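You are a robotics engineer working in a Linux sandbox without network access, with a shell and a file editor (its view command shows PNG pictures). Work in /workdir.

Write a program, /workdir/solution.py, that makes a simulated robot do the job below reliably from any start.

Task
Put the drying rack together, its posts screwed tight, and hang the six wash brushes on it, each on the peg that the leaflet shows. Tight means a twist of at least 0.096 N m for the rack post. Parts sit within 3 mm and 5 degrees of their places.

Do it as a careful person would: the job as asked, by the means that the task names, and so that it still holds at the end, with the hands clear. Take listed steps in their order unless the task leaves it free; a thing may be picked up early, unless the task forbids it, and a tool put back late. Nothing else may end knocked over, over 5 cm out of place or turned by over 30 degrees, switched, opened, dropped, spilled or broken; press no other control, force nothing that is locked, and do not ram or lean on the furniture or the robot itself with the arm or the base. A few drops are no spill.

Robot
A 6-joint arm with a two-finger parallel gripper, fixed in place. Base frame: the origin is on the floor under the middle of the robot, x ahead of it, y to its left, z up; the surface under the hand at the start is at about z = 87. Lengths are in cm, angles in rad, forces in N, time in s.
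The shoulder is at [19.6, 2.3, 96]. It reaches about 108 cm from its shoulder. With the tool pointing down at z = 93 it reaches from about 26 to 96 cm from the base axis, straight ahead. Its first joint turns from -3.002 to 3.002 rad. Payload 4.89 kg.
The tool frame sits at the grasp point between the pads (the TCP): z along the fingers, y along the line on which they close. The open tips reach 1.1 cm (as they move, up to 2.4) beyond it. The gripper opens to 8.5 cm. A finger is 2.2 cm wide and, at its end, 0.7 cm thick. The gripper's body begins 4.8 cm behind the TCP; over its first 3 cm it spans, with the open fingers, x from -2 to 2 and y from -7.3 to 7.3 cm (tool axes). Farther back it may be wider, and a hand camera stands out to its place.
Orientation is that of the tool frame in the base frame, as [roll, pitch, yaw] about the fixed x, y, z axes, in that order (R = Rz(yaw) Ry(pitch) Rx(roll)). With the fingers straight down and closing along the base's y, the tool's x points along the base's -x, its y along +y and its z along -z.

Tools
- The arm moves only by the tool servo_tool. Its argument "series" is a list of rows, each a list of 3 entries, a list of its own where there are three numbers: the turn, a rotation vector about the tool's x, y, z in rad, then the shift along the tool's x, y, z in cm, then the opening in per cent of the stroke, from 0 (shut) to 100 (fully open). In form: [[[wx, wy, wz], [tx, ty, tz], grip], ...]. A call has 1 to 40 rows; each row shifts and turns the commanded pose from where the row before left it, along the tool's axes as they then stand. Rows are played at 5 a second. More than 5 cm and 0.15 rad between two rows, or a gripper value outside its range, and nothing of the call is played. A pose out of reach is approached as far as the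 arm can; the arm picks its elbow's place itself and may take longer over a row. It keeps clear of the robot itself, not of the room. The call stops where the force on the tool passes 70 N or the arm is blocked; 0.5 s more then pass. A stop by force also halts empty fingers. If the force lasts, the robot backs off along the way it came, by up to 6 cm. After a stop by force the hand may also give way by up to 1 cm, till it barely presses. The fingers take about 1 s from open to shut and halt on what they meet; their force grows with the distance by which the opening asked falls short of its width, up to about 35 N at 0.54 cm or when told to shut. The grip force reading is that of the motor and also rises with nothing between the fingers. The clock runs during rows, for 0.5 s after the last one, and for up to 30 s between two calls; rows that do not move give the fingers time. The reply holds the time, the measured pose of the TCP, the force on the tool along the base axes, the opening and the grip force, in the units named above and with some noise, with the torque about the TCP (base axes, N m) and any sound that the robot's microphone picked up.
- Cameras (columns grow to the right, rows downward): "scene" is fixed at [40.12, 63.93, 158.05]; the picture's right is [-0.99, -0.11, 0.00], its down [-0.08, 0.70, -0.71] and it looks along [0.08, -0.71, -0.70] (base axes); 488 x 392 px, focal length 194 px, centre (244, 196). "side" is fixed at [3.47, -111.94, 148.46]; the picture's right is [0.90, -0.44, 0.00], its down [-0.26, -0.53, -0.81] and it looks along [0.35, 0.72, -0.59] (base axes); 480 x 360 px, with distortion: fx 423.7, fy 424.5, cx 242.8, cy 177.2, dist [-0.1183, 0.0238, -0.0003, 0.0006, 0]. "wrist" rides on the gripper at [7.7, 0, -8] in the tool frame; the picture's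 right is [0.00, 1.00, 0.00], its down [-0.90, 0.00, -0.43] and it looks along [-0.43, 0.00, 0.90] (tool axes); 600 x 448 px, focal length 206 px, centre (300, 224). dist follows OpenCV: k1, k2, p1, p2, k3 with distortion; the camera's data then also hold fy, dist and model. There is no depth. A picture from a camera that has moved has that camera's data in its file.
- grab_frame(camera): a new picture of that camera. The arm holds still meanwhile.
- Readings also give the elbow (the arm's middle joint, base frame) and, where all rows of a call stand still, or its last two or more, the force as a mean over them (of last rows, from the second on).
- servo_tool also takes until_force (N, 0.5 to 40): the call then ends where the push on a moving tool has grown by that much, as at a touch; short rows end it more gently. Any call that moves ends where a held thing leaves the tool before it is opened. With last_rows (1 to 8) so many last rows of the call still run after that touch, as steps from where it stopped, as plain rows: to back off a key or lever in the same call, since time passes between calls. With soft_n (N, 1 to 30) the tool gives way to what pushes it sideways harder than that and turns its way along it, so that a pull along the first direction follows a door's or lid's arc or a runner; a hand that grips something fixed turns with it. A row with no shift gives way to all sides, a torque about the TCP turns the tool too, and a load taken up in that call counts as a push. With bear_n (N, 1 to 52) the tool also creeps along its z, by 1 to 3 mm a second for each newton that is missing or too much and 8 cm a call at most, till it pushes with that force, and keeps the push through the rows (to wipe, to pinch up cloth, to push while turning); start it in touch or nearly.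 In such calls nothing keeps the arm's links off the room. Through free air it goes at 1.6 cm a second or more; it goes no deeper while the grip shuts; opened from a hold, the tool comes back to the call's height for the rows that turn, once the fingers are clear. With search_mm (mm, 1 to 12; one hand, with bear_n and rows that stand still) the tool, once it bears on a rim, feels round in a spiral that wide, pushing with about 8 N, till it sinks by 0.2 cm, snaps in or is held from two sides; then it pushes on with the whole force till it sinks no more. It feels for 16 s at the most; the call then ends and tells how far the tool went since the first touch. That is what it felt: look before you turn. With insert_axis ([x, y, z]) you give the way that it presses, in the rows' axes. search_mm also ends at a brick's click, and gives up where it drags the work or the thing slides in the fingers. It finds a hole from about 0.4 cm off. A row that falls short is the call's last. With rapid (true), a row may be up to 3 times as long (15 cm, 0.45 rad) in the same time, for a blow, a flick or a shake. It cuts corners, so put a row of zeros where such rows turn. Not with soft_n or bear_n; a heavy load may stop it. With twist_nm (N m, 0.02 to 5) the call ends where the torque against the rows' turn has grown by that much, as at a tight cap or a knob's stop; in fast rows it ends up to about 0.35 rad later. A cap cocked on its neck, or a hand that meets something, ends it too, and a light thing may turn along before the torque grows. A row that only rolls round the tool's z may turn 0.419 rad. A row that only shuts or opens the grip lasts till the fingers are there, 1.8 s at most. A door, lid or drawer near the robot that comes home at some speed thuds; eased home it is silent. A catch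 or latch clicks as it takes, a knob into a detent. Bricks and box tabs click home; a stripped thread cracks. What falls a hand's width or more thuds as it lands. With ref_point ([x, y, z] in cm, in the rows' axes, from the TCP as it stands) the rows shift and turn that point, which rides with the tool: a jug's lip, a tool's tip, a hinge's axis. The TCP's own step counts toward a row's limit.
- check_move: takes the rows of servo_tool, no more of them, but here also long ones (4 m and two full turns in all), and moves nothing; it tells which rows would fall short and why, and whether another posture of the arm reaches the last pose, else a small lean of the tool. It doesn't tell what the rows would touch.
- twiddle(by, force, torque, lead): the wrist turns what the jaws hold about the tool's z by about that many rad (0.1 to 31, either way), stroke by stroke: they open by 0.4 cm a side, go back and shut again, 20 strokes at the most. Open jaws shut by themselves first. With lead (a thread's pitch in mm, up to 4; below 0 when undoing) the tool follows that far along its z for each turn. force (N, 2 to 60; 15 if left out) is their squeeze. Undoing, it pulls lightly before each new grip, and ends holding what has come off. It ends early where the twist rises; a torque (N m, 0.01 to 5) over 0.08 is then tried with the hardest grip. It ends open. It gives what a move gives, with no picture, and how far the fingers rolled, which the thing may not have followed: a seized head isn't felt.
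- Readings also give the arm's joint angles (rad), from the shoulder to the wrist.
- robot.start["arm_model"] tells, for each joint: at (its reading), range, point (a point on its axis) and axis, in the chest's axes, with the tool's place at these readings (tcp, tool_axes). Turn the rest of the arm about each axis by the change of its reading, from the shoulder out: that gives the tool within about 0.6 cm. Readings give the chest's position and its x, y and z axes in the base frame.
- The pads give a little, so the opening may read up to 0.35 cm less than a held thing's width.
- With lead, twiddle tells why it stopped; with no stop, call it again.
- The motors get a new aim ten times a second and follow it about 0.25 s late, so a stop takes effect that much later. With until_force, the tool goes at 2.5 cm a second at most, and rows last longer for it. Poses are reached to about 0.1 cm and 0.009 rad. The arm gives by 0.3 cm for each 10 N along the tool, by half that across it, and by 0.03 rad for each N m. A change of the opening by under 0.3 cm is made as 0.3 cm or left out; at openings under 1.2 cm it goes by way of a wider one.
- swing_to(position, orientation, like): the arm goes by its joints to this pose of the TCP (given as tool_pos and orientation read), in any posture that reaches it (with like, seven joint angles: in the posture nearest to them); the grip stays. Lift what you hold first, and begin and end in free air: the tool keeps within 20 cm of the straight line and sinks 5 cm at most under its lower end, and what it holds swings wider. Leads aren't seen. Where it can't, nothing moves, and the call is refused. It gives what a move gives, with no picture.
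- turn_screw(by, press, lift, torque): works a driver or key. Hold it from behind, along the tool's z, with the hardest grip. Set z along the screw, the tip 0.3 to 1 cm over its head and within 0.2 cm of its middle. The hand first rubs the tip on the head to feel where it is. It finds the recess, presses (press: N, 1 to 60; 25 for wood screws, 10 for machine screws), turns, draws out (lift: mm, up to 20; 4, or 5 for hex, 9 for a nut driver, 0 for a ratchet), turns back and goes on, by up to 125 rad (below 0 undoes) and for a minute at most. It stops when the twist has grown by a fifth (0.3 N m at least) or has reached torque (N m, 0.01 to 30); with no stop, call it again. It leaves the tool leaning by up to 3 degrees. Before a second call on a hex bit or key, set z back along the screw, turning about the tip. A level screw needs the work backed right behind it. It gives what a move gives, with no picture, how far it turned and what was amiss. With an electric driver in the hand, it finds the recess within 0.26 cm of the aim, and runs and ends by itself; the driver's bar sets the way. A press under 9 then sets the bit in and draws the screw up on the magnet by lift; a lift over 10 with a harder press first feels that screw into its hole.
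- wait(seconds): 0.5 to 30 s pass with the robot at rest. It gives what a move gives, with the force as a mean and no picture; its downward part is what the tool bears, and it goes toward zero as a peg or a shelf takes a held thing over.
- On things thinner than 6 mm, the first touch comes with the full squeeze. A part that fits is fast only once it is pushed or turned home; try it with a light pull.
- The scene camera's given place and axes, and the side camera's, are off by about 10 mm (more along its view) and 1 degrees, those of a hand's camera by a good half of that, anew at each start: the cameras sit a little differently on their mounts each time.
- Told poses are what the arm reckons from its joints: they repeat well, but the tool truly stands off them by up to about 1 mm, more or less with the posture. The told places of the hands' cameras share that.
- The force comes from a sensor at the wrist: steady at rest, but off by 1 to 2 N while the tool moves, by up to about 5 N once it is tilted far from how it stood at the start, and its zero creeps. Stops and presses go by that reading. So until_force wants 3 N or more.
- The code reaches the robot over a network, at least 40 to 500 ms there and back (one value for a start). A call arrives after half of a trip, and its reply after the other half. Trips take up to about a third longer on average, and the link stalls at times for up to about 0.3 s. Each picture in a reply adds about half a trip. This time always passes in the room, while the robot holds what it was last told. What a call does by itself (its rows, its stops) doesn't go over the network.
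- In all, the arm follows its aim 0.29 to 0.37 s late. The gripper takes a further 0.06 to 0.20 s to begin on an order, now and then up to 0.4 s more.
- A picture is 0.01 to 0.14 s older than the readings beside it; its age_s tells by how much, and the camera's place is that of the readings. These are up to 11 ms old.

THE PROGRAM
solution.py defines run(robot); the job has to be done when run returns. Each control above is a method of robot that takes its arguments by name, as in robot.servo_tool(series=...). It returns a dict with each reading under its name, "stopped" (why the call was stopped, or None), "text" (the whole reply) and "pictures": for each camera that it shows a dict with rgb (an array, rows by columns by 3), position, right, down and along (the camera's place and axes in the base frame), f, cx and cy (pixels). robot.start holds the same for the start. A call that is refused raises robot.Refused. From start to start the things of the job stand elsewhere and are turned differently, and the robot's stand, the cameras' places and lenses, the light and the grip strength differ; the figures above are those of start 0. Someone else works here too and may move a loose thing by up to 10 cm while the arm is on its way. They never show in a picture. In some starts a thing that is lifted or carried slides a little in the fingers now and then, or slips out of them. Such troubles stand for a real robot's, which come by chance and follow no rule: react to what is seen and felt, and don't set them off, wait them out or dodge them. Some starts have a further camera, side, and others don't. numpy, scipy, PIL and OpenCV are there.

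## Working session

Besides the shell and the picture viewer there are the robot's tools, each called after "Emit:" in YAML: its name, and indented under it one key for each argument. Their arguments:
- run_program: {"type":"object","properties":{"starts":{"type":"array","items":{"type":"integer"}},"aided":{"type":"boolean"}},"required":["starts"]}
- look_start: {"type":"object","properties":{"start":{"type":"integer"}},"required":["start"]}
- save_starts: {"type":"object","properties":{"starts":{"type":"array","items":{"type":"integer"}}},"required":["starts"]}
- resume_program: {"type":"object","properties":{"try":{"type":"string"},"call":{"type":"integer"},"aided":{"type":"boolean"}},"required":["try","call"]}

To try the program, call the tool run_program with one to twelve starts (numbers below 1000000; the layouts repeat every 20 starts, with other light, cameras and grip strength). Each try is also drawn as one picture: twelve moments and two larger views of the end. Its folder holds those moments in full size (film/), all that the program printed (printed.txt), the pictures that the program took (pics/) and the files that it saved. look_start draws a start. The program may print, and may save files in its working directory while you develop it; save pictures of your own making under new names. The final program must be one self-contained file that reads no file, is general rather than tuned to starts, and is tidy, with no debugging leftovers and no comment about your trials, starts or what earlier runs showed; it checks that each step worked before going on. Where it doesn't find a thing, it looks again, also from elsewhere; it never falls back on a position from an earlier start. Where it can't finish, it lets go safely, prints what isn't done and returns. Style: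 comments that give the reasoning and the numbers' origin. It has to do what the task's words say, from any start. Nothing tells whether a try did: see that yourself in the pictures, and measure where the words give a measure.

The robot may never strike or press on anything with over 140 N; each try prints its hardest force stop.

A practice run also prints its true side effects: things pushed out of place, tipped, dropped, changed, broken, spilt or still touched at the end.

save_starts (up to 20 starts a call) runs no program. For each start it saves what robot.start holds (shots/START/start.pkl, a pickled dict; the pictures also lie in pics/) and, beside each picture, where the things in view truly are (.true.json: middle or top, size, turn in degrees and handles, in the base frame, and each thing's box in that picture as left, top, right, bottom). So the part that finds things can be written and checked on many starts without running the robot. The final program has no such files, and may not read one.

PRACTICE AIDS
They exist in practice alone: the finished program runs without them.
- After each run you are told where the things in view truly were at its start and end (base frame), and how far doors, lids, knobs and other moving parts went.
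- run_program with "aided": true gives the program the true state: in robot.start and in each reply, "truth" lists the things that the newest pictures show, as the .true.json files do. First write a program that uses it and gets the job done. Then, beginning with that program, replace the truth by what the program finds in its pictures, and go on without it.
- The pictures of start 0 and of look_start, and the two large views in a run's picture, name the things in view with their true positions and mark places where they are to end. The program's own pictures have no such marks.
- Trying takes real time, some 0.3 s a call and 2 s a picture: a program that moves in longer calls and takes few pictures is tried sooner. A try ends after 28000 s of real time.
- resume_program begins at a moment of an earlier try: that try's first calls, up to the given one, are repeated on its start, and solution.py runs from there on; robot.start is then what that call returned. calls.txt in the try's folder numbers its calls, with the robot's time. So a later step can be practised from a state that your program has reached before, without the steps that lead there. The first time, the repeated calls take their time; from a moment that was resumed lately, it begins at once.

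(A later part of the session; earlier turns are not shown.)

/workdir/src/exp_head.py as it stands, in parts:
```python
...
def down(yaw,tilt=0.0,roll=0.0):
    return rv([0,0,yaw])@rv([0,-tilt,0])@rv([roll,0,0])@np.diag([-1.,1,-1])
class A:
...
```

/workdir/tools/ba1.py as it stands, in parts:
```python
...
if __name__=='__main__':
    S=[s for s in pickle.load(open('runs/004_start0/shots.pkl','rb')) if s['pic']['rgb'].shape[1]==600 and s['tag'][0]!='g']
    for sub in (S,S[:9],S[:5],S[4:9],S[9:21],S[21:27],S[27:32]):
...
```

```bash
cd /workdir; cat > src/a_geom.py <<'E'
import itertools

import cv2
import numpy as np
from scipy import fft
from scipy.ndimage import gaussian_filter1d, maximum_filter, maximum_filter1d
from scipy.spatial.transform import Rotation

# ---------------------------------------------------------------------------------------------
# Poses: 4 x 4 matrices, cm and rad.
# ---------------------------------------------------------------------------------------------
X, Y, Z = np.eye(3)
inv = np.linalg.inv
norm = np.linalg.norm


def pose(place=(0, 0, 0), turn=None):
    T = np.eye(4)
    T[:3, 3] = place
    if turn is not None:
        T[:3, :3] = turn
    return T


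def shift(x=0.0, y=0.0, z=0.0):
    return pose((x, y, z))


def spin(axis, angle):
    return pose(turn=Rotation.from_rotvec(np.multiply(axis, angle)).as_matrix())


def nudge(step):
    """The small move given as three shifts and a rotation vector."""
    return pose(step[:3], Rotation.from_rotvec(step[3:]).as_matrix())


def step_between(A, B):
    """The step, in A's axes, for which A @ nudge(step) is B."""
    D = inv(A) @ B
    return np.r_[D[:3, 3], Rotation.from_matrix(D[:3, :3]).as_rotvec()]


def apply(T, points):
    return np.asarray(points, float) @ T[:3, :3].T + T[:3, 3]


def unit(v):
    return v / np.maximum(norm(v, axis=-1, keepdims=True), 1e-9)


def wrap(angle):
    return (angle + np.pi) % (2 * np.pi) - np.pi


def heading(T):
    return np.arctan2(T[1, 0], T[0, 0])


def level(x, y, z, yaw):
    return shift(x, y, z) @ spin(Z, yaw)


def apart(A, B):
    return norm(A[:3, 3] - B[:3, 3])


def lean(T):
    """The angle between a pose's z and the vertical."""
    return np.arccos(np.clip(T[2, 2], -1, 1))


# Fingers straight down, with the camera on the side of the x axis.
DOWN = spin(X, np.pi)
E
cat > src/c_vision.py <<'E'


# ---------------------------------------------------------------------------------------------
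# Seeing: the parts' edges are fitted to pictures of the wrist camera.
# ---------------------------------------------------------------------------------------------
class View:
    """One picture of the wrist camera, with where the hand was and how wide it stood."""

    def __init__(self, picture, width, lens):
        rgb = np.asarray(picture["rgb"])
        self.f = float(picture["f"])
        self.centre = np.array([picture["cx"], picture["cy"]], float) - 0.5  # pixel middles
        if picture.get("dist") is not None:
            fy = picture.get("fy", self.f)
            given = np.array([[self.f, 0, self.centre[0]], [0, fy, self.centre[1]], [0, 0, 1]])
            square = np.array([[self.f, 0, self.centre[0]], [0, self.f, self.centre[1]], [0, 0, 1]])
            rgb = cv2.undistort(rgb, given, np.asarray(picture["dist"], float), None, square)
        self.rgb = rgb.astype(np.float32)
        self.told = told_camera(picture)
        self.width = width
        self.lens = lens

    @property
    def camera(self):
        return self.told @ self.lens.error

    @property
    def hand(self):
        return self.told @ inv(self.lens.mount)

    def pixels(self, points):
        q = apply(inv(self.camera), points)
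        return self.f * q[..., :2] / np.maximum(q[..., 2:], 0.3) + self.centre

    def sample(self, uv, image=None):
        uv = np.clip(uv, -1e4, 1e4).astype(np.float32)
        return cv2.remap(self.rgb if image is None else image, uv[..., 0], uv[..., 1],
                         cv2.INTER_LINEAR, borderMode=cv2.BORDER_CONSTANT)

    def free(self):
        """Where the picture shows the room and not the gripper or its own border."""
        key = self.lens.error.tobytes()
        if getattr(self, "_key", None) != key:
            mask = np.zeros(self.rgb.shape[:2], np.uint8)
            for corners in gripper_blocks(self.width):
                uv = np.clip(self.pixels(apply(self.hand, corners)), -4000, 4000)
                cv2.fillConvexPoly(mask, cv2.convexHull(np.round(uv).astype(np.int32)), 1)
            mask[[0, -1], :] = mask[:, [0, -1]] = 1
            grow = 2 * self.lens.doubt_px + 1
            self._free = 1 - cv2.dilate(mask, np.ones((grow, grow), np.uint8))
            self._key = key
        return self._free

    def shows(self, points):
        uv = self.pixels(points)
        ahead = apply(inv(self.camera), points)[..., 2] > 1.0
        return ahead & (self.sample(uv[None], self.free())[0] > 0)

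    def colours(self, points):
        return self.sample(self.pixels(points)[None])[0]


class Lens:
    """The wrist camera's told place on the hand, and how it truly sits off that."""

    def __init__(self, mount):
        self.mount = mount
        self.error = np.eye(4)
        self.doubt_px = 22  # 1 cm at the fingers' distance, until the camera is calibrated


def told_camera(picture):
    axes = np.array([picture["right"], picture["down"], picture["along"]], float).T
    return pose(picture["position"], Rotation.from_matrix(axes).as_matrix())


def box(xs, ys, zs):
    return np.array(list(itertools.product(xs, ys, zs)), float)


def tip_reach(width):
    """How far the finger tips stand beyond the TCP: they swing on 5.7 cm links."""
    return -3.25 + np.sqrt(5.65 ** 2 - min(max(width / 2 - 0.6, -0.6), 3.7) ** 2)


def gripper_blocks(width):
    """Convex blocks, in the tool's axes, that cover what the camera sees of the gripper."""
    half, tip = width / 2, tip_reach(width)
    blocks = [box((-2.2, 3.0), (-3.4, 3.4), (-7.0, -4.9))]
    for side in (1, -1):
        flip = np.array([1, side, 1])
        pad = box((-1.1, 1.1), (half, half + 0.75), (tip - 3.8, tip))
        back = np.vstack([box((-0.8, 0.8), (half + 0.5, half + 1.2), (tip - 1.2,)),
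                          box((-1.3, 1.3), (half + 0.3, half + 2.2), (tip - 3.8,))])
        knuckle = box((-1.95, 1.95), (half + 0.1, half + 3.2), (tip - 5.2, tip - 3.7))
        links = np.vstack([box((-1.95, 1.95), (half + 0.1, half + 3.2), (tip - 4.6,)),
                           box((-1.95, 1.95), (0.6, 7.3), (-7.5,))])
        blocks += [block * flip for block in (pad, back, knuckle, links)]
    return blocks


class Edges:
    """Points along a part's edges, in its own axes.

    Each has its place, the edge's direction, and the outward normals of the two faces that meet
    there. The second normal is as long as its face is wide. A point with a radius lies on the
    axis of a round piece and stands for that piece's outline, whichever way it is seen.
    """

    def __init__(self, *tables):
        self.table = np.vstack(tables)
        self.place, self.way, self.top, self.side = (self.table[:, i:i + 3] for i in (0, 3, 6, 9))
        self.radius = self.table[:, 12]

    def where(self, keep):
        return Edges(self.table[keep])


def outline(corners, z, up=1, side=0.0, closed=True, pitch=0.2):
    """Edge points of a counter-clockwise outline on a face at height z that looks up or down."""
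    corners = np.asarray(corners, float)
    if closed:
        corners = np.vstack([corners, corners[:1]])
    run = np.r_[0, np.cumsum(norm(np.diff(corners, axis=0), axis=1))]
    count = max(int(round(run[-1] / pitch)), 1)
    at = (np.arange(count) + 0.5) * run[-1] / count
    piece = np.searchsorted(run, at) - 1
    way = unit(corners[piece + 1] - corners[piece])
    table = np.zeros((count, 13))
    table[:, :2] = corners[piece] + way * (at - run[piece])[:, None]
    table[:, 2], table[:, 3:5], table[:, 8] = z, way, up
    table[:, 9], table[:, 10] = way[:, 1] * side, -way[:, 0] * side
    return table


def prism(corners, low, high, **options):
    return np.vstack([outline(corners, high, 1, high - low, **options),
                      outline(corners, low, -1, high - low, **options)])


def rod(start, end, radius, end_radius=None, pitch=0.2):
    start, end = np.asarray(start, float), np.asarray(end, float)
    count = max(int(round(norm(end - start) / pitch)), 1)
    at = (np.arange(count) + 0.5) / count
    table = np.zeros((count, 13))
    table[:, :3] = start + at[:, None] * (end - start)
    table[:, 3:6] = unit(end - start)
    table[:, 12] = radius + at * ((radius if end_radius is None else end_radius) - radius)
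    other = table.copy()
    other[:, 12] *= -1
    return np.vstack([table, other])


def moved(T, table):
    out = table.copy()
    out[:, :3] = apply(T, table[:, :3])
    for i in (3, 6, 9):
        out[:, i:i + 3] = table[:, i:i + 3] @ T[:3, :3].T
    return out


def arc(x, y, radius, start=0.0, end=2 * np.pi, count=24):
    angles = np.linspace(start, end, count + 1)
    return np.c_[x + radius * np.cos(angles), y + radius * np.sin(angles)]


def circle(x, y, radius):
    return arc(x, y, radius)[:-1]


def oblong(length, width, radius=0.0, x=0.0, y=0.0):
    return np.vstack([arc(x + i * (length / 2 - radius), y + j * (width / 2 - radius), radius,
                          k * np.pi / 2, (k + 1) * np.pi / 2, 6 if radius else 0)
                      for k, (i, j) in enumerate(((1, 1), (-1, 1), (-1, -1), (1, -1)))])


PROFILE_STEP = 0.5  # pixels between samples across an edge


class Trace:
    """A part's visible edges as one view would show them, and the contrast found across them."""

    def __init__(self, edges, T, view, reach):
        eye = apply(inv(T), view.camera[:3, 3])
        sight = eye - edges.place
        distance = norm(sight, axis=1)
        across = np.cross(edges.way, unit(sight))
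        slant = norm(across, axis=1)
        ratio = np.clip(edges.radius / np.maximum(distance * slant, 1e-6), -1, 1)
        toward = np.cross(unit(across), edges.way)
        points = edges.place + edges.radius[:, None] * (
            unit(across) * np.sqrt(1 - ratio ** 2)[:, None] + toward * ratio[:, None])
        top_seen = (sight * edges.top).sum(1) > 0.1 * distance
        side_px = view.f * (sight * edges.side).sum(1) / distance ** 2
        # Two edges under 2 px apart blur into one, which lies on neither of them.
        crease = np.where(top_seen, (side_px < 0.4) | (side_px > 2.0), side_px > 2.0)
        seen = np.where(edges.radius != 0, slant > 0.25, crease & (slant > 0.1))
        self.seen = seen & view.shows(apply(T, points))
        self.count = int(self.seen.sum())
        if not self.count:
            return
        points, way = points[self.seen], edges.way[self.seen]
        self.uv = view.pixels(apply(T, points))
        along = unit(view.pixels(apply(T, points + 0.01 * way)) - self.uv)
        self.normal = np.c_[along[:, 1], -along[:, 0]]

        # Pixels across the edge for each step of the part, and for each step of the camera.
        to_camera = inv(view.camera) @ T
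        q = apply(to_camera, points)
        slope = view.f / q[:, 2:] * np.c_[self.normal, -(self.normal * q[:, :2]).sum(1) / q[:, 2]]
        self.by_camera = -np.c_[slope, np.cross(q, slope)]
        slope = slope @ to_camera[:3, :3]
        self.by_part = np.c_[slope, np.cross(points, slope)]

        self.half = int(np.ceil(reach / PROFILE_STEP)) + 2
        offsets = np.arange(-self.half, self.half + 1) * PROFILE_STEP
        line = self.uv[:, None] + offsets[None, :, None] * self.normal[:, None]
        colour = sum(view.sample(line + k * along[:, None]) for k in (-1, 0, 1)) / 3
        change = gaussian_filter1d(colour, 1.2, axis=1, order=1, mode="nearest") / PROFILE_STEP
        # Shadows change brightness alone, so a change of hue counts for more.
        grey = change.mean(2, keepdims=True)
        self.slope = norm(grey + 2.0 * (change - grey), axis=2) / np.sqrt(3)
        light = gaussian_filter1d(colour.mean(2), 5.0, axis=1, mode="nearest")
        contrast = self.slope / (light + 25.0)
        usable = view.sample(line, view.free()) > 0
        self.strength = usable * contrast ** 2 / (contrast ** 2 + 0.03 ** 2)
        self.peak = np.zeros_like(usable)
        self.peak[:, 1:-1] = ((self.slope[:, 1:-1] >= self.slope[:, :-2])
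                              & (self.slope[:, 1:-1] > self.slope[:, 2:]))

    def nearest(self, spread):
        """For each point the offset in pixels of the likeliest edge, and that edge's strength."""
        offsets = np.arange(-self.half, self.half + 1) * PROFILE_STEP
        merit = self.peak * self.strength * np.sqrt(self.slope) * np.exp(-0.5 * (offsets / spread) ** 2)
        best = np.clip(merit.argmax(1), 1, len(offsets) - 2)
        rows = np.arange(self.count)
        before, at, after = (self.slope[rows, best + k] for k in (-1, 0, 1))
        fine = np.clip(0.5 * (before - after) / np.minimum(before - 2 * at + after, -1e-6), -1, 1)
        return offsets[best] + fine * PROFILE_STEP, self.strength[rows, best] * self.peak[rows, best]

    def merit(self, steps, blur):
        """How much edge the points would lie on after each of these steps of the part."""
        ridge = maximum_filter1d(self.peak * self.strength, 1 + 2 * int(blur / PROFILE_STEP / 2), axis=1)
        ridge = gaussian_filter1d(ridge, max(blur / PROFILE_STEP / 2, 1.0), axis=1)
        index = np.rint(steps @ self.by_part.T / PROFILE_STEP).astype(int) + self.half
        return ridge[np.arange(self.count), np.clip(index, 0, 2 * self.half)].sum(1)


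def traces(edges, T, views, reach):
    found = (Trace(edges, T, view, reach) for view in views)
    return [trace for trace in found if trace.count]


def weights(offset, strength, spread):
    return strength / (1 + (offset / (0.5 * spread)) ** 2) ** 2


class Fit:
    """A part's pose, the share of its visible edges found there, and how many were in view."""

    def __init__(self, T, support=0.0, count=0):
        self.T, self.support, self.count = T, support, count


def fit(edges, T, views, doubt):
    """Fit a part to views. `doubt` is how far off T may be, in each of the part's six freedoms."""
    doubt = np.asarray(doubt, float)
    start, random = T, np.random.default_rng(0)
    # A random search, narrowing, gets past neighbouring edges that would trap a descent.
    for scale in (1.0, 0.4, 0.15):
        probe = traces(edges, T, views, 1.0)
        if not probe:
            return Fit(start)
        swing = np.percentile(np.concatenate([norm(t.by_part * doubt, axis=1) for t in probe]), 80) * scale
        if swing < 0.5:
            break
        steps = random.uniform(-1, 1, (1500, 6)) * doubt * scale
        steps[0] = 0
        merit = sum(t.merit(steps, 0.2 * swing) for t in traces(edges, T, views, min(2 * swing + 2, 60)))
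        T = T @ nudge(steps[np.argmax(merit)])
    for spread in (1.5, 1.0, 1.0, 0.7, 0.7):
        stiff = np.diag(1 / np.maximum(doubt, 1e-5) ** 2)
        normal, right = stiff.copy(), -stiff @ step_between(start, T)
        for trace in traces(edges, T, views, 3.0):
            offset, strength = trace.nearest(spread)
            w = weights(offset, strength, spread) / 0.5 ** 2
            normal += trace.by_part.T @ (trace.by_part * w[:, None])
            right += trace.by_part.T @ (w * offset)
        T = T @ nudge(np.linalg.solve(normal, right))
    return rate(edges, T, views)


def rate(edges, T, views):
    found = [trace.nearest(0.7) for trace in traces(edges, T, views, 3.0)]
    if not found:
        return Fit(T)
    offset, strength = (np.concatenate(column) for column in zip(*found))
    return Fit(T, float(np.mean(strength * np.exp(-0.5 * (offset / 0.6) ** 2))), len(offset))
E
cat > tools/dev.py <<'E'
import pickle,cv2,numpy as np,sys,glob
np.set_printoptions(precision=3,suppress=True,linewidth=200)
def load(*names):
    g={}
    exec(compile(''.join(open(f'/workdir/src/{n}.py').read() for n in names),'lib','exec'),g)
    return g
def old_views(L,run):
    S=[s for s in pickle.load(open(run+'/shots.pkl','rb'))]
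    W=[s for s in S if s['pic']['rgb'].shape[1]==600]
    M=[np.linalg.inv(L['pose'](s['p'],s['R']))@L['told_camera'](s['pic']) for s in W]
    st=np.array([L['step_between'](M[0],m) for m in M])
    lens=L['Lens'](M[0]@L['nudge'](np.median(st,0)))
    V=[]
    for s in S:
        v=L['View'](s['pic'],s['gw'] or 8.5,lens) if s['pic']['rgb'].shape[1]==600 else None
        if v: v.tag=s['tag']
        V.append(v)
    return V,lens,st
def draw(L,view,items,k=3,crop=True,pad=15,mask=False,label=None,gamma=1):
    im=cv2.resize(np.clip(255*(view.rgb[:,:,::-1]/255)**gamma,0,255).astype(np.uint8),None,fx=k,fy=k,interpolation=cv2.INTER_CUBIC)
    allp=[]
    for e,T in items:
        t=L['Trace'](e,T,view,3)
        if not t.count: continue
        o,s=t.nearest(0.7); allp.append(t.uv)
        for p,oo,ss in zip(t.uv,o,s):
            good=abs(oo)<0.6 and ss>0.3
            cv2.circle(im,tuple(np.rint(((p+0.5)*k-0.5)*8).astype(int)),6,(0,255,0) if good else (255,0,255),-1,cv2.LINE_AA,3)
    if mask:
        m=cv2.resize(view.free(),None,fx=k,fy=k,interpolation=cv2.INTER_NEAREST)
        im[cv2.morphologyEx(m,cv2.MORPH_GRADIENT,np.ones((2,2),np.uint8))>0]=(255,255,0)
    if crop and allp:
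        p=np.vstack(allp); a=np.maximum(p.min(0)-pad,0).astype(int)*k; b=(p.max(0)+pad).astype(int)*k
        im=im[a[1]:b[1],a[0]:b[0]].copy()
    if label: cv2.putText(im,label,(5,18),0,.55,(0,255,255),2)
    return im
def tile(ims,out,W=1800):
    rows=[[]];w=0
    for i in ims:
        if w+i.shape[1]>W and rows[-1]: rows.append([]);w=0
        rows[-1].append(i[:,:W]);w+=i.shape[1]
    R=[]
    for r in rows:
        H=max(i.shape[0] for i in r); r=np.hstack([cv2.copyMakeBorder(i,0,H-i.shape[0],0,0,0) for i in r]); R.append(r)
    W=max(r.shape[1] for r in R)
    cv2.imwrite(out,np.vstack([cv2.copyMakeBorder(r,0,2,0,W-r.shape[1],0) for r in R]))
E
cat > tools/t1.py <<'E'
from dev import *
L=load('a_geom','c_vision'); globals().update(L)
V,lens,st=old_views(L,'runs/004_start0'); print(st.std(0)*1000,lens.mount)
lens.error=nudge(np.array([-0.0463,0.4548,-1.0,-0.0001,-0.0011,-0.0012])); lens.doubt_px=0
tile([draw(L,v,[],k=1.5,crop=False,mask=True,gamma=.6)[300:] for v in V if v and v.tag[0]=='g'],'my/d.png')
E
python3 tools/t1.py
```

```text
[68.676 36.876 23.045  0.664  0.724  0.871] [[-0.    -0.903 -0.43   7.712]
 [ 1.    -0.     0.     0.008]
 [-0.    -0.43   0.903 -7.987]
 [ 0.     0.     0.     1.   ]]
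```

View /workdir/my/d.png

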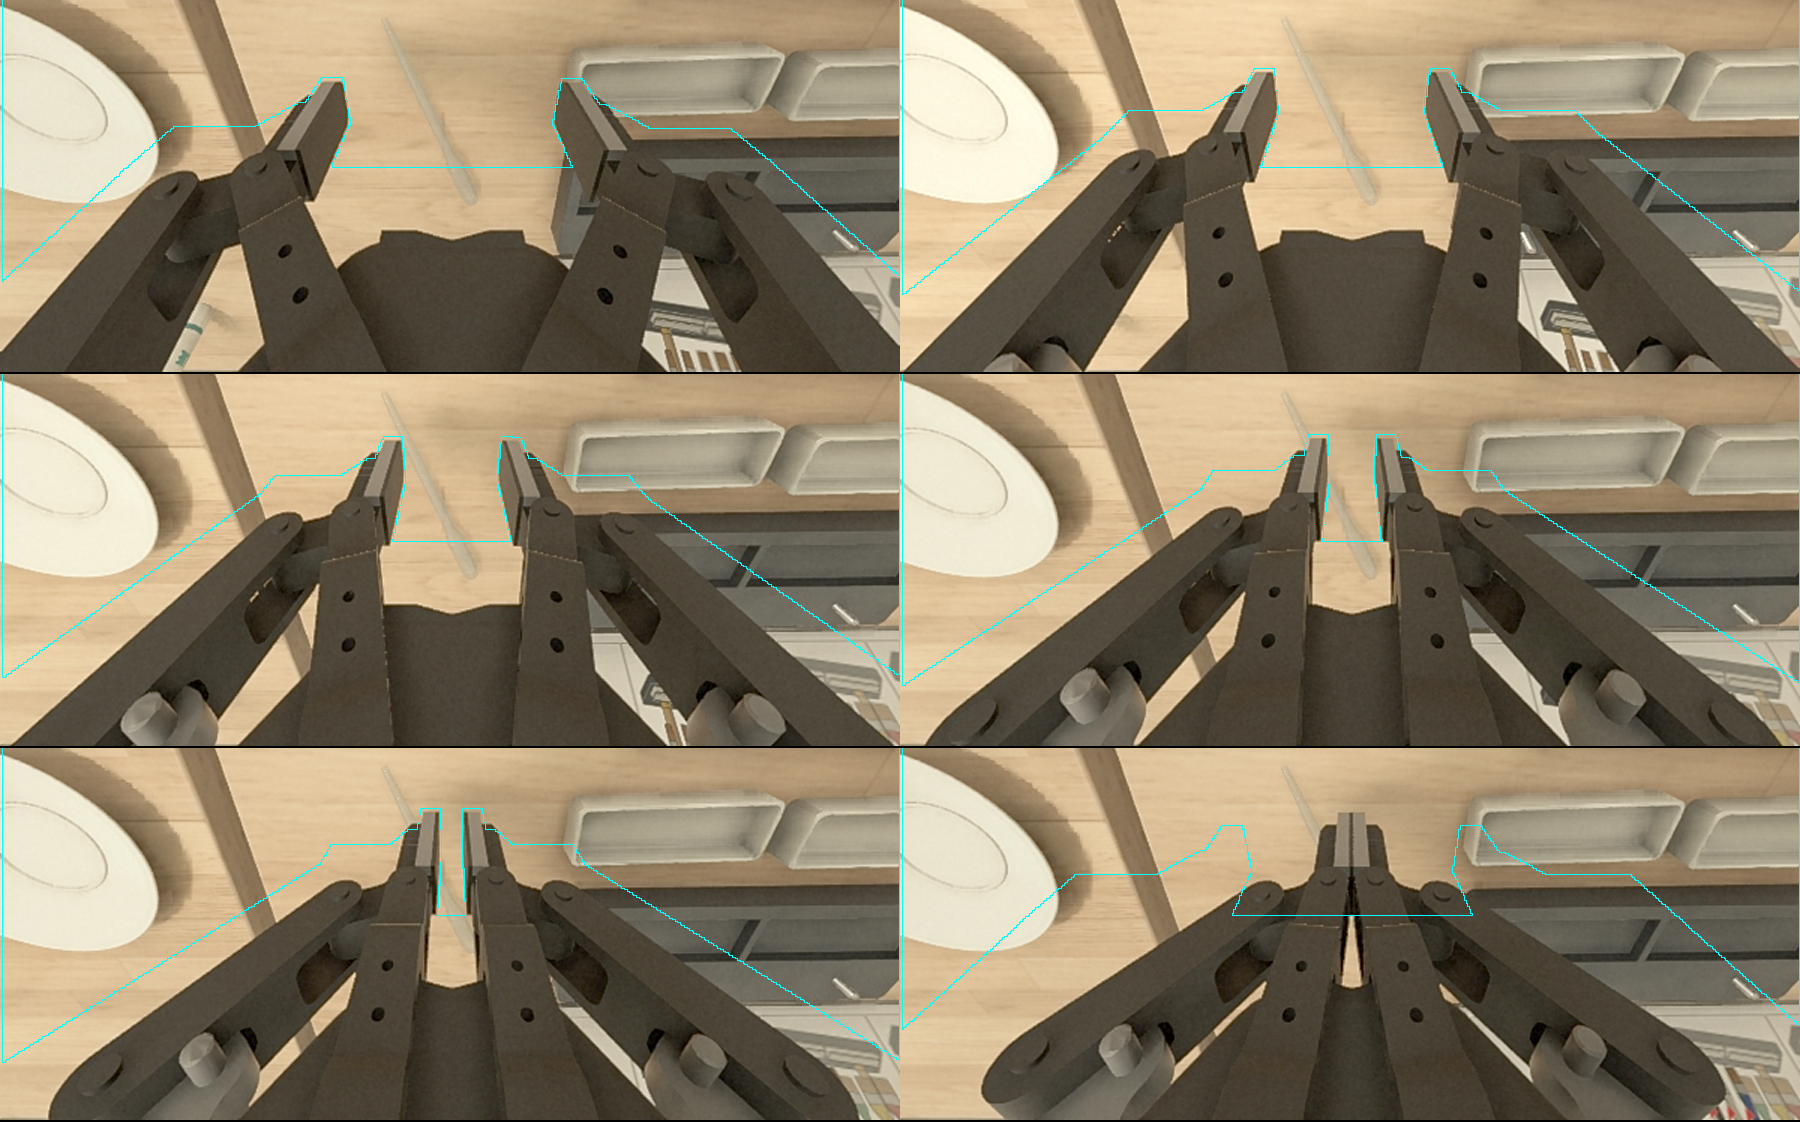

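```bash
cd /workdir; sed -i "s/s\['gw'\] or 8.5/8.5 if s['gw'] is None else s['gw']/" tools/dev.py; cat > tools/t2.py <<'E'
from dev import *
S=pickle.load(open('runs/004_start0/shots.pkl','rb'))
A=[];b=[]
for s in S:
    if s['pic']['rgb'].shape[1]!=600: continue
    d=s['pic']['position']-(s['p']+s['R']@[7.7,0,-8]); 
    A.append(np.c_[np.eye(3),s['R']]);b.append(d)
    if len(A)%3==0: print(s['tag'],s['p'],np.round(s['q'],1),d,s['R'].T@d)
A=np.vstack(A);b=np.concatenate(b);x=np.linalg.lstsq(A,b)[0];print(x,(A@x-b).std())
E
python3 tools/t2.py
```

```text
cal [ 35.97 -55.06 114.  ] [-1.3  0.3  0.   1.2  1.5  1.6  0.9] [-0.025  0.09  -0.02 ] [ 0.058 -0.073  0.02 ]
cal [ 40.03 -54.99 111.99] [-1.3  0.2  0.   1.6  2.   1.3  0.7] [-0.015  0.058 -0.014] [ 0.047 -0.04  -0.001]
cal [ 35.97 -55.05 111.97] [-1.1  0.4  0.   1.1  1.4  1.9 -1.1] [-0.004  0.067 -0.021] [-0.005  0.067  0.021]
base [ 46.91 -69.01  93.94] [-1.2  0.8  0.   1.   1.8  1.6 -1.2] [ 0.014  0.101 -0.047] [-0.014  0.101  0.046]
base [ 42.01 -62.03  95.98] [-1.2  0.6  0.   1.3  1.9  1.6  1.9] [ 0.006  0.087 -0.03 ] [ 0.01  -0.087  0.03 ]
base [ 30.02 -57.04  92.03] [-1.2  0.5  0.   1.6  1.9  2.   1.9] [-0.021  0.073  0.001] [-0.017 -0.073  0.006]
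base [ 36.04 -59.96  93.04] [-1.3  0.5  0.   1.5  2.   1.6  0.2] [-0.061  0.076  0.005] [ 0.077 -0.06  -0.006]
brush [ 27.08 -27.98  94.04] [-1.3 -0.3  0.   2.3  2.1  1.6  1.8] [-0.036  0.091 -0.051] [-0.032 -0.092  0.052]
brush [ 32.97 -27.96  93.97] [-1.2 -0.2  0.   2.3  2.1  1.6 -1.2] [-0.034  0.09  -0.013] [0.034 0.09  0.013]
post [ 47.97 -32.95 111.08] [-0.9  0.1  0.   1.6  1.7  1.6  2.2] [-0.01   0.079 -0.01 ] [-0.007 -0.079  0.009]
leaf [ 61.06 -75.04 101.2 ] [-1.2  1.   0.   0.5  1.7  1.1 -1.2] [ 0.001  0.054 -0.014] [0.006 0.054 0.013]
g50 [ 33.97 -81.94  94.  ] [-1.4  1.   0.   0.5  1.6  1.6 -1.4] [ 0.006  0.056 -0.005] [-0.005  0.056  0.004]
g0 [ 33.97 -81.94  94.  ] [-1.4  1.   0.   0.5  1.6  1.6 -1.4] [ 0.006  0.056 -0.005] [-0.005  0.056  0.004]
[-0.012  0.081 -0.01  -0.003 -0.008  0.013] 0.016011387571982477
```

```bash
cd /workdir; python3 - <<'E'
import re
s=open('src/c_vision.py').read()
s=s.replace('''    def __init__(self, picture, width, lens):''','''    def __init__(self, picture, hand, width, lens):''')
s=s.replace('''        self.told = told_camera(picture)
        self.width = width
''','''        self.hand, self.width = hand, width
''')
s=s.replace('''        return self.told @ self.lens.error

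    @property
    def hand(self):
        return self.told @ inv(self.lens.mount)
''','''        return self.hand @ self.lens.mount
''')
s=s.replace("key = self.lens.error.tobytes()","key = self.lens.mount.tobytes()")
s=s.replace('''    """The wrist camera's told place on the hand, and how it truly sits off that."""''','''    """The wrist camera's place on the hand: as told at first, then as calibrated."""''')
s=s.replace("        self.error = np.eye(4)\n","")
s=s.replace("blocks = [box((-2.2, 3.0), (-3.4, 3.4), (-7.0, -4.9))]","blocks = [np.vstack([box((-1.9, 1.9), (-1.7, 1.7), (-5.2,)), box((-2.0, 2.6), (-3.2, 3.2), (-6.3,)),\n                         box((-2.0, 3.7), (-3.7, 3.7), (-9.0,))])]")
s=s.replace("box((-0.8, 0.8), (half + 0.5, half + 1.2), (tip - 1.2,))","box((-0.8, 0.8), (half + 0.5, half + 1.25), (tip - 0.8,))")
s=s.replace("knuckle = box((-1.95, 1.95), (half + 0.1, half + 3.2), (tip - 5.2, tip - 3.7))","knuckle = box((-1.5, 1.5), (half + 0.1, half + 3.0), (tip - 5.2, tip - 3.7))")
s=s.replace("links = np.vstack([box((-1.95, 1.95), (half + 0.1, half + 3.2), (tip - 4.6,)),\n                           box((-1.95, 1.95), (0.6, 7.3), (-7.5,))])","links = np.vstack([box((-1.9, 1.9), (half + 0.1, half + 3.0), (tip - 4.9,)),\n                           box((-1.9, 1.9), (0.6, 7.0), (-8.5,))])")
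open('src/c_vision.py','w').write(s)
s=open('tools/dev.py').read()
s=s.replace("def old_views(L,run):","def old_views(L,run,mode='mix'):")
s=s.replace("        v=L['View'](s['pic'],","        H=L['pose'](s['p'],s['R']); C=L['told_camera'](s['pic'])@np.linalg.inv(lens.mount)\n        if mode=='mix': H[:3,:3]=C[:3,:3]\n        if mode=='cam': H=C; H[:3,3]-=[-0.012,0.081,-0.01]\n        v=L['View'](s['pic'],H,")
s=s.replace("lens=L['Lens'](M[0]@L['nudge'](np.median(st,0)))","lens=L['Lens'](M[0]@L['nudge'](np.median(st,0))); lens.mount[:3,3]=[7.7,0,-8]")
open('tools/dev.py','w').write(s)
E
cat > tools/model.py <<'E'
from dev import *
import time
L=load('a_geom','c_vision'); globals().update(L)
mode=sys.argv[1]
V,lens,st=old_views(L,'runs/004_start0',mode); V=[v for v in V if v]
M0=lens.mount.copy()
lens.mount=M0@nudge(np.array([-0.0463,0.4548,-1.0,-0.0001,-0.0011,-0.0012])); lens.doubt_px=4
def seg(a,b,n): # fixed count
    return norm(np.subtract(a,b))/n
def fx(c,n):
    c=np.asarray(c,float); return norm(np.diff(np.vstack([c,c[:1]]),axis=0),axis=1).sum()/n
def base(p):
    o=oblong(p['L'],p['W'],p['r']); t=[prism(o,0,p['h'],pitch=fx(o,300))]
    for s in (1,-1):
        o=oblong(p['rl'],p['rw'],0,s*p['rx'],p['ry']); t.append(outline(o[::-1],p['h'],1,p['rd'],pitch=fx(o,120)))
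        t.append(rod((s*p['sx'],p['sy'],p['h']+.1),(s*p['sx'],p['sy'],2.9),p['sr'],pitch=(2.8-p['h'])/6))
    return Edges(*t)
def dish(p):
    o=oblong(p['L'],p['W'],p['r']); i=oblong(p['L']-2*p['t'],p['W']-2*p['t'],max(p['r']-p['t'],.1))
    return Edges(outline(o,p['h'],1,1.4,pitch=fx(o,140)),outline(i[::-1],p['h'],1,1.4,pitch=fx(i,130)))
def rail(p):
    o=oblong(p['L'],p['W']); t=[prism(o,0,p['h'],pitch=fx(o,250))]
    for s in (1,-1):
        c=circle(s*p['hx'],0,p['hr']); t.append(outline(c,p['h'],pitch=fx(c,24)))
    for k in range(6):
        x=(k-2.5)*p['pitch']; y=-1.2
        t+=[rod((x,y-.1,p['z0']),(x,y-2.4,p['z1']),p['pr'],pitch=.2)]
        R=shift(x,y,p['z1'])@spin(X,np.pi/2)
        t+=[moved(R,rod((0,0,p['k1']),(0,0,p['k2']),p['kr'],p['kr2'],pitch=(p['k2']-p['k1'])/3))]
        c=circle(0,0,p['kr2']); t+=[moved(R,outline(c,p['k2'],1,.3,pitch=fx(c,6)))]
    return Edges(*t)
def brush(p,w,l):
    e=-(l-0.9); f0=e+p['bl']; f1=f0+p['fl']
    a=np.arcsin(p['nw']/p['R'])
    half=[(f1,w/2),(f1+p['s0'],w/2),(f1+p['s1'],p['w1']),(p['xm'],p['w2']),(p['xn'],p['w3']),(-p['R']*np.cos(a),p['nw'])]
    h=np.array(half); o=np.vstack([h*[1,-1],arc(0,0,p['R'],-np.pi+a,np.pi-a)[1:-1],h[::-1]])
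    pit=norm(np.diff(o,axis=0),axis=1).sum()/130
    t=[prism(o,0,p['t'],closed=False,pitch=pit)]
    c=circle(0,0,p['r']); t.append(outline(c,p['t'],pitch=fx(c,24)))
    zt=p['t']/2+p['bt']/2
    o=[(f0,w/2+p['bw']),(e+p['e'],w/2+p['bw2']),(e+p['e'],-w/2-p['bw2']),(f0,-w/2-p['bw'])]
    t.append(outline(o,zt,1,p['bt'],closed=False,pitch=norm(np.diff(o,axis=0),axis=1).sum()/40))
    for x in (f0,f1): t.append(outline([(x,-w/2),(x,w/2)],p['t'],closed=False,pitch=w/10))
    return Edges(*t)
def post(p):
    t=[rod((0,0,2.5),(0,0,16.5),p['r'],pitch=.25)]
    c=circle(0,0,p['rt']); t.append(outline(c,p['h'],1,3,pitch=fx(c,30)))
    t.append(rod((0,0,17.3),(0,0,18.3),p['pr'],pitch=.2))
    c=circle(0,0,p['pt']); t.append(outline(c,p['H'],1,1,pitch=fx(c,12)))
    return Edges(*t)
def holder(p):
    o=oblong(p['L'],p['W'],p['r']); return Edges(prism(o,0,p['h'],pitch=fx(o,150)))
P=dict(base=dict(L=24.4,W=9.8,r=.8,h=1.8,rl=11.2,rw=4.2,rx=5.85,ry=-1.7,rd=.8,sx=7.6,sy=2.4,sr=.25),
 dish=dict(L=11,W=4,r=.5,t=.2,h=1.7),rail=dict(L=23,W=2.4,h=1.6,hx=7.6,hr=.47,pitch=3.75,z0=.8,z1=.8,pr=.18,k1=2.75,k2=3.1,kr=.28,kr2=.1),
 brush=dict(bl=2.75,fl=1.85,nw=.72,R=.9,s0=.6,s1=1.95,w1=.65,xm=-4.5,w2=.7,xn=-1.8,w3=.62,t=.65,r=.47,bt=.5,bw=0,bw2=-.05,e=0),
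 post=dict(r=.95,rt=.95,h=17.0,pr=.4,pt=.25,H=18.8),holder=dict(L=12,W=5.6,r=.1,h=2.3))
FIX={'base.rd','brush.nw'}
d=np.radians
def at(x,y,z,yaw,off=(0,0,0)): return level(x,y,z,d(yaw))@shift(*off)
O=[('base',base,at(46.4,-61.9,87,-89)),('dish',dish,at(36.7,-56.6,87,-89)),('dish',dish,at(36.4,-69.5,87,-88)),('rail',rail,at(27.7,-60.9,87,-86,(0,1.55,0))),
 ('post',post,at(47.8,-29.8,88.2,0)),('post',post,at(48.2,-36.2,88.2,0)),('holder',holder,at(48,-33,87,-86))]
for x,y,w,l in [(30.3,-35.8,3.4,15.1),(29.9,-23.5,3,14.7),(31.1,-44,2.6,14.3),(30.5,-27.6,2.2,13.9),(31.3,-39.8,1.8,13.5),(31.1,-31.6,1.4,13.1)]:
    O.append(('brush',lambda p,w=w,l=l:brush(p,w,l),at(x,y,88.2,3,(l/2-.9,0,0))))
O=[list(o) for o in O]
def near(T): return [v for v in V if apart(v.camera,T)<32]
t0=time.time()
for o in O:
    f=fit(o[1](P[o[0]]),o[2],near(o[2]),[.2,.2,0,0,0,.02]); o[2]=f.T; print(o[0],f.T[:3,3],np.degrees(heading(f.T)).round(2),round(f.support,2),f.count)
print(time.time()-t0)
names=[f'{k}.{n}' for k in P for n in P[k]]
dz=0
for it in range(7):
    n=6+1+3*len(O)+len(names)+6*len(V); H=np.zeros((n,n)); g=np.zeros(n); vo=n-6*len(V); rs=[]
    for k,o in enumerate(O):
        E=o[1](P[o[0]]); D={}
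        for nm in P[o[0]]:
            q=dict(P[o[0]]); q[nm]+=1e-3; D[nm]=(o[1](q).table-E.table)/1e-3
        for vi,v in enumerate(V):
            if apart(v.camera,o[2])>32: continue
            t=Trace(E,o[2],v,3)
            if not t.count: continue
            sp=1.2 if it<3 else .8
            off,s=t.nearest(sp); w=weights(off,s,sp)/.3**2; J=np.zeros((t.count,n)); rs.append(off[s>.5])
            J[:,:6]=t.by_camera; J[:,6]=t.by_part[:,2]; J[:,7+3*k:10+3*k]=t.by_part[:,[0,1,5]]; J[:,vo+6*vi:vo+6*vi+6]=t.by_camera
            eye=apply(inv(o[2]),v.camera[:3,3]); ac=unit(np.cross(E.way,eye-E.place))
            for nm,dd in D.items():
                mv=(dd[:,:3]+dd[:,12:13]*ac)[t.seen]
                J[:,7+3*len(O)+names.index(f'{o[0]}.{nm}')]=(t.by_part[:,:3]*mv).sum(1)
            H+=J.T@(J*w[:,None]); g+=J.T@(w*off)
    if it==0:
        H0=[v.hand.copy() for v in V]; acc=np.zeros((len(V),6))
    pv=np.tile([1/.02**2]*3+[1/.0007**2]*3,len(V))*10
    pr=np.r_[np.ones(7+3*len(O)),[1e9 if a in FIX else 100 for a in names],pv]
    g[vo:]-=pv*acc.ravel()
    x=np.linalg.solve(H+np.diag(pr),g)
    lens.mount=lens.mount@nudge(x[:6]); dz+=x[6]; acc+=x[vo:].reshape(-1,6)
    for vi,v in enumerate(V): v.hand=H0[vi]@lens.mount@nudge(acc[vi])@inv(lens.mount)
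    for k,o in enumerate(O): a=x[7+3*k:10+3*k]; o[2]=o[2]@nudge(np.array([a[0],a[1],x[6],0,0,a[2]]))
    for i,nm in enumerate(names): a,b=nm.split('.'); P[a][b]+=x[7+3*len(O)+i]
    print(it,step_between(M0,lens.mount)*[1,1,1,1e3,1e3,1e3],round(dz,3),np.median(abs(np.concatenate(rs))).round(3),acc.std(0)*1000)
for k in P: print(k,{a:round(float(b),2) for a,b in P[k].items()})
for o in O: print(o[0],o[2][:3,3],np.degrees(heading(o[2])).round(2))
it=lambda ks:[(O[k][1](P[O[k][0]]),O[k][2]) for k in ks]
tile([draw(L,V[10],it([0]),4),draw(L,V[16],it([1]),4),draw(L,V[19],it([3]),3),draw(L,V[20],it([3]),3),draw(L,V[27],it([4,5,6]),4),draw(L,V[30],it([4,5,6]),4),draw(L,V[22],it([7,9,11]),4)],'my/d.png')
E
python3 tools/model.py cam | sed -n 21p;  python3 tools/model.py tool | sed -n 21p; python3 tools/model.py mix
```

```text
base [ 46.465 -61.95   87.   ] -89.22 0.51 4234
dish [ 36.761 -56.641  87.   ] -88.98 0.57 4353
dish [ 36.444 -69.55   87.   ] -88.04 0.59 3510
rail [ 29.298 -60.862  87.   ] -86.24 0.72 6704
post [ 47.775 -29.788  88.2  ] -0.01 0.57 343
post [ 48.086 -36.169  88.2  ] 0.01 0.58 225
holder [ 48.071 -32.904  87.   ] -86.43 0.48 551
brush [ 36.972 -35.511  88.2  ] 2.5 0.61 1489
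brush [ 36.386 -23.175  88.2  ] 2.8 0.65 1177
brush [ 37.323 -43.658  88.2  ] 2.76 0.64 2696
brush [ 36.557 -27.279  88.2  ] 2.65 0.72 1270
brush [ 37.114 -39.57   88.2  ] 2.58 0.67 2126
brush [ 36.755 -31.369  88.2  ] 2.68 0.65 1287
3.6678788661956787Traceback (most recent call last):
  File "/workdir/tools/model.py", line 77, in <module>
    q=dict(P[o[0]]); q[nm]+=1e-3; D[nm]=(o[1](q).table-E.table)/1e-3
                                         ~~~~~~~~~~~~~^~~~~~~~
ValueError: operands could not be broadcast together with shapes (764,13) (752,13) 
Traceback (most recent call last):
  File "/workdir/tools/model.py", line 77, in <module>
    q=dict(P[o[0]]); q[nm]+=1e-3; D[nm]=(o[1](q).table-E.table)/1e-3
                                         ~~~~~~~~~~~~~^~~~~~~~
ValueError: operands could not be broadcast together with shapes (764,13) (752,13) 
Traceback (most recent call last):
  File "/workdir/tools/model.py", line 77, in <module>
    q=dict(P[o[0]]); q[nm]+=1e-3; D[nm]=(o[1](q).table-E.table)/1e-3
                                         ~~~~~~~~~~~~~^~~~~~~~
ValueError: operands could not be broadcast together with shapes (764,13) (752,13) 
```

View /workdir/my/d.png

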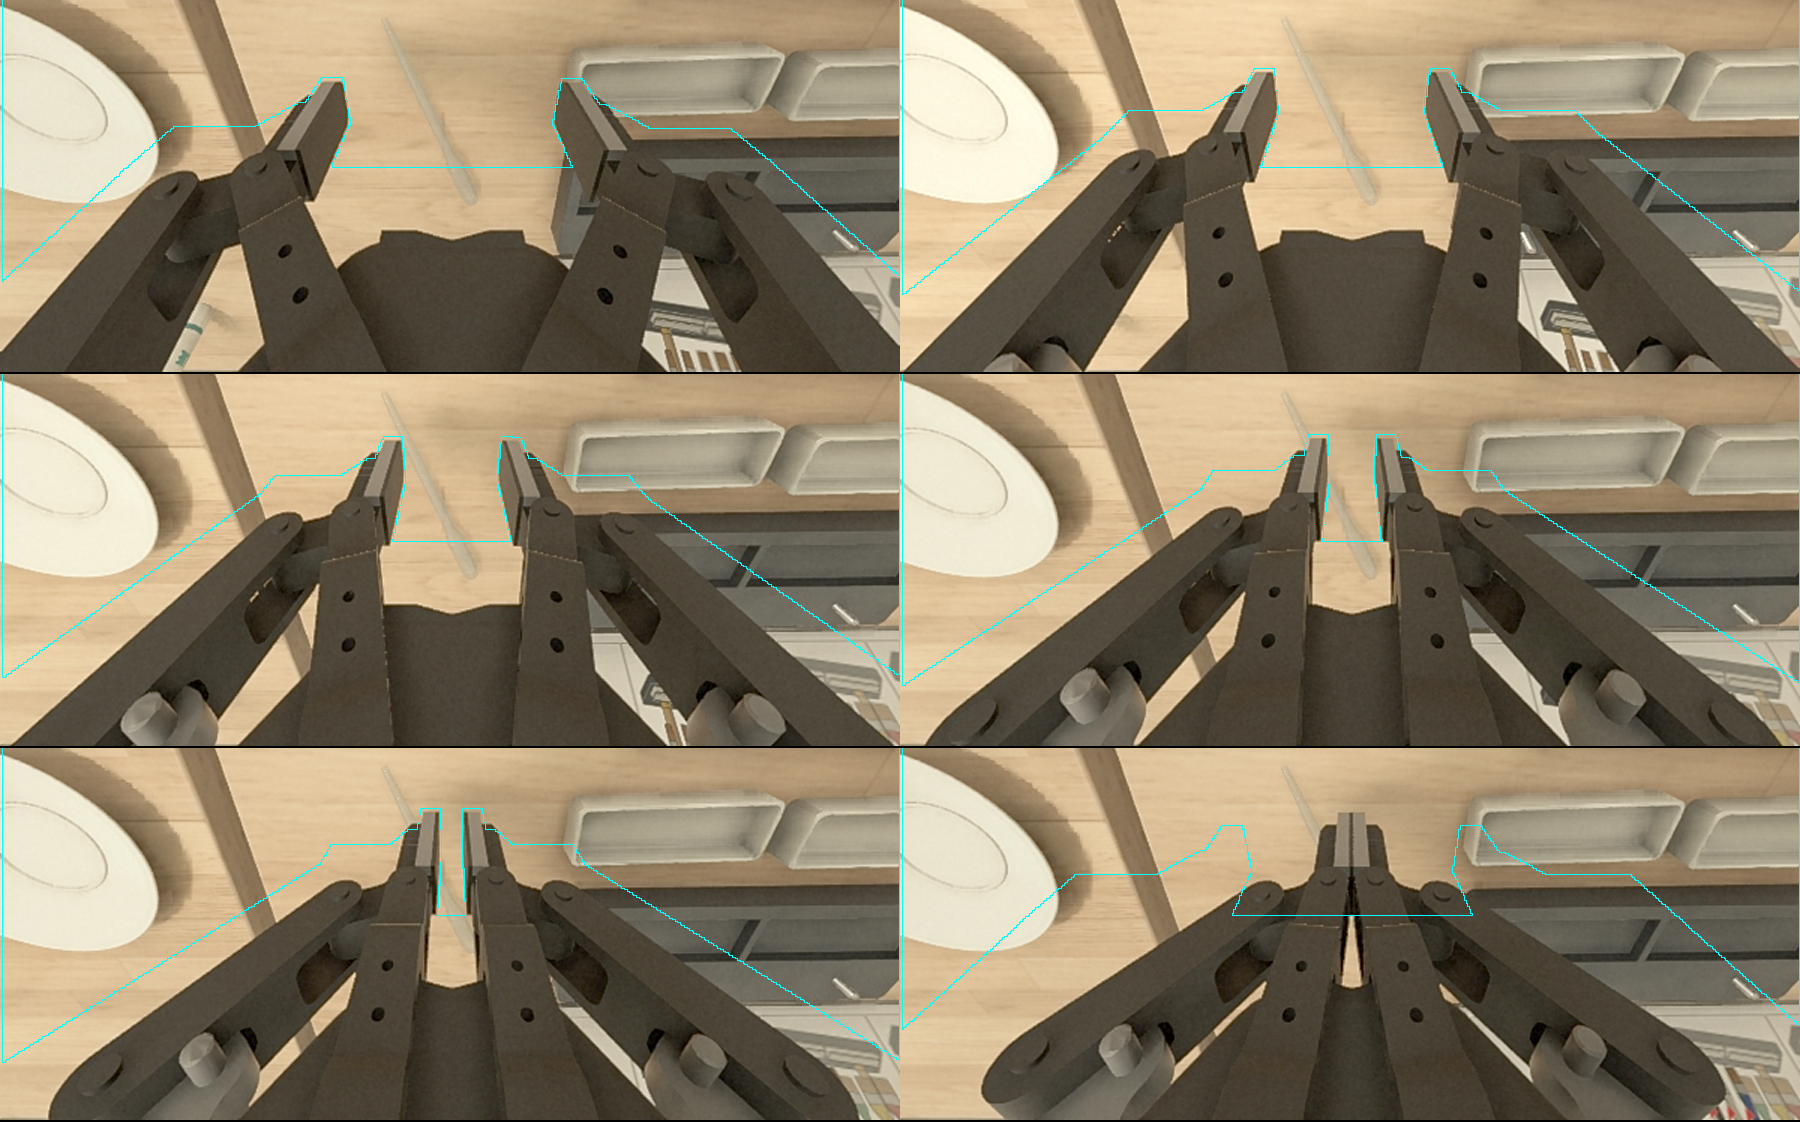

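```bash
cd /workdir; sed -i "s/(x,y-2.4,p\['z1'\]),p\['pr'\],pitch=.2)/(x,y-2.5,p['z1']),p['pr'],pitch=.2)/" tools/model.py; python3 tools/model.py cam | sed -n 21p;  python3 tools/model.py tool | sed -n 21p; python3 tools/model.py mix | tail -n +15
```

```text
6 [-0.036  0.454 -1.03  -0.326 -1.169 -1.486] 0.058 0.159 [8.356 5.713 6.73  0.121 0.245 0.174]
6 [-0.037  0.444 -0.997 -0.505 -1.666 -0.862] 0.034 0.16 [5.794 6.412 8.045 0.213 0.28  0.383]
0 [-0.044  0.455 -0.996  0.104 -1.196 -1.208] 0.024 0.434 [4.625 3.179 4.894 0.131 0.157 0.132]
1 [-0.043  0.452 -1.001 -0.156 -1.252 -1.174] 0.038 0.261 [6.721 4.852 6.567 0.161 0.204 0.193]
2 [-0.042  0.45  -1.002 -0.257 -1.307 -1.142] 0.043 0.182 [7.223 5.931 7.027 0.168 0.223 0.2  ]
3 [-0.042  0.449 -1.002 -0.249 -1.321 -1.064] 0.043 0.168 [6.632 5.958 6.625 0.149 0.212 0.185]
4 [-0.042  0.449 -1.003 -0.266 -1.333 -1.032] 0.044 0.162 [6.532 6.009 6.503 0.152 0.212 0.182]
5 [-0.042  0.449 -1.005 -0.288 -1.335 -1.011] 0.046 0.16 [6.584 6.081 6.451 0.157 0.213 0.18 ]
6 [-0.042  0.449 -1.006 -0.307 -1.329 -0.992] 0.048 0.158 [6.644 6.128 6.411 0.162 0.215 0.179]
base {'L': 24.38, 'W': 9.78, 'r': 0.62, 'h': 1.91, 'rl': 11.15, 'rw': 4.13, 'rx': 5.8, 'ry': -1.71, 'rd': 0.8, 'sx': 7.56, 'sy': 2.39, 'sr': 0.21}
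dish {'L': 10.95, 'W': 3.95, 'r': 0.51, 't': 0.23, 'h': 1.63}
rail {'L': 22.98, 'W': 2.39, 'h': 1.55, 'hx': 7.6, 'hr': 0.46, 'pitch': 3.78, 'z0': 0.75, 'z1': 0.75, 'pr': 0.19, 'k1': 2.75, 'k2': 3.07, 'kr': 0.29, 'kr2': 0.12}
brush {'bl': 2.77, 'fl': 1.86, 'nw': 0.72, 'R': 0.88, 's0': 0.54, 's1': 2.08, 'w1': 0.63, 'xm': -4.49, 'w2': 0.68, 'xn': -2.07, 'w3': 0.59, 't': 0.6, 'r': 0.49, 'bt': 0.53, 'bw': -0.04, 'bw2': -0.09, 'e': 0.04}
post {'r': 0.99, 'rt': 0.93, 'h': 16.82, 'pr': 0.38, 'pt': 0.24, 'H': 18.75}
holder {'L': 12.14, 'W': 5.51, 'r': 0.16, 'h': 2.32}
base [ 46.425 -61.922  87.048] -89.15
dish [ 36.751 -56.646  87.048] -88.69
dish [ 36.403 -69.514  87.048] -88.0
rail [ 29.299 -60.847  87.048] -86.23
post [ 47.798 -29.81   88.248] 4.71
post [ 48.206 -36.197  88.248] 2.01
holder [ 47.986 -32.927  87.048] -86.38
brush [ 36.944 -35.482  88.248] 2.67
brush [ 36.366 -23.18   88.248] 2.7
brush [ 37.311 -43.673  88.248] 2.68
brush [ 36.55  -27.275  88.248] 2.67
brush [ 37.119 -39.581  88.248] 2.6
brush [ 36.742 -31.37   88.248] 2.67
```

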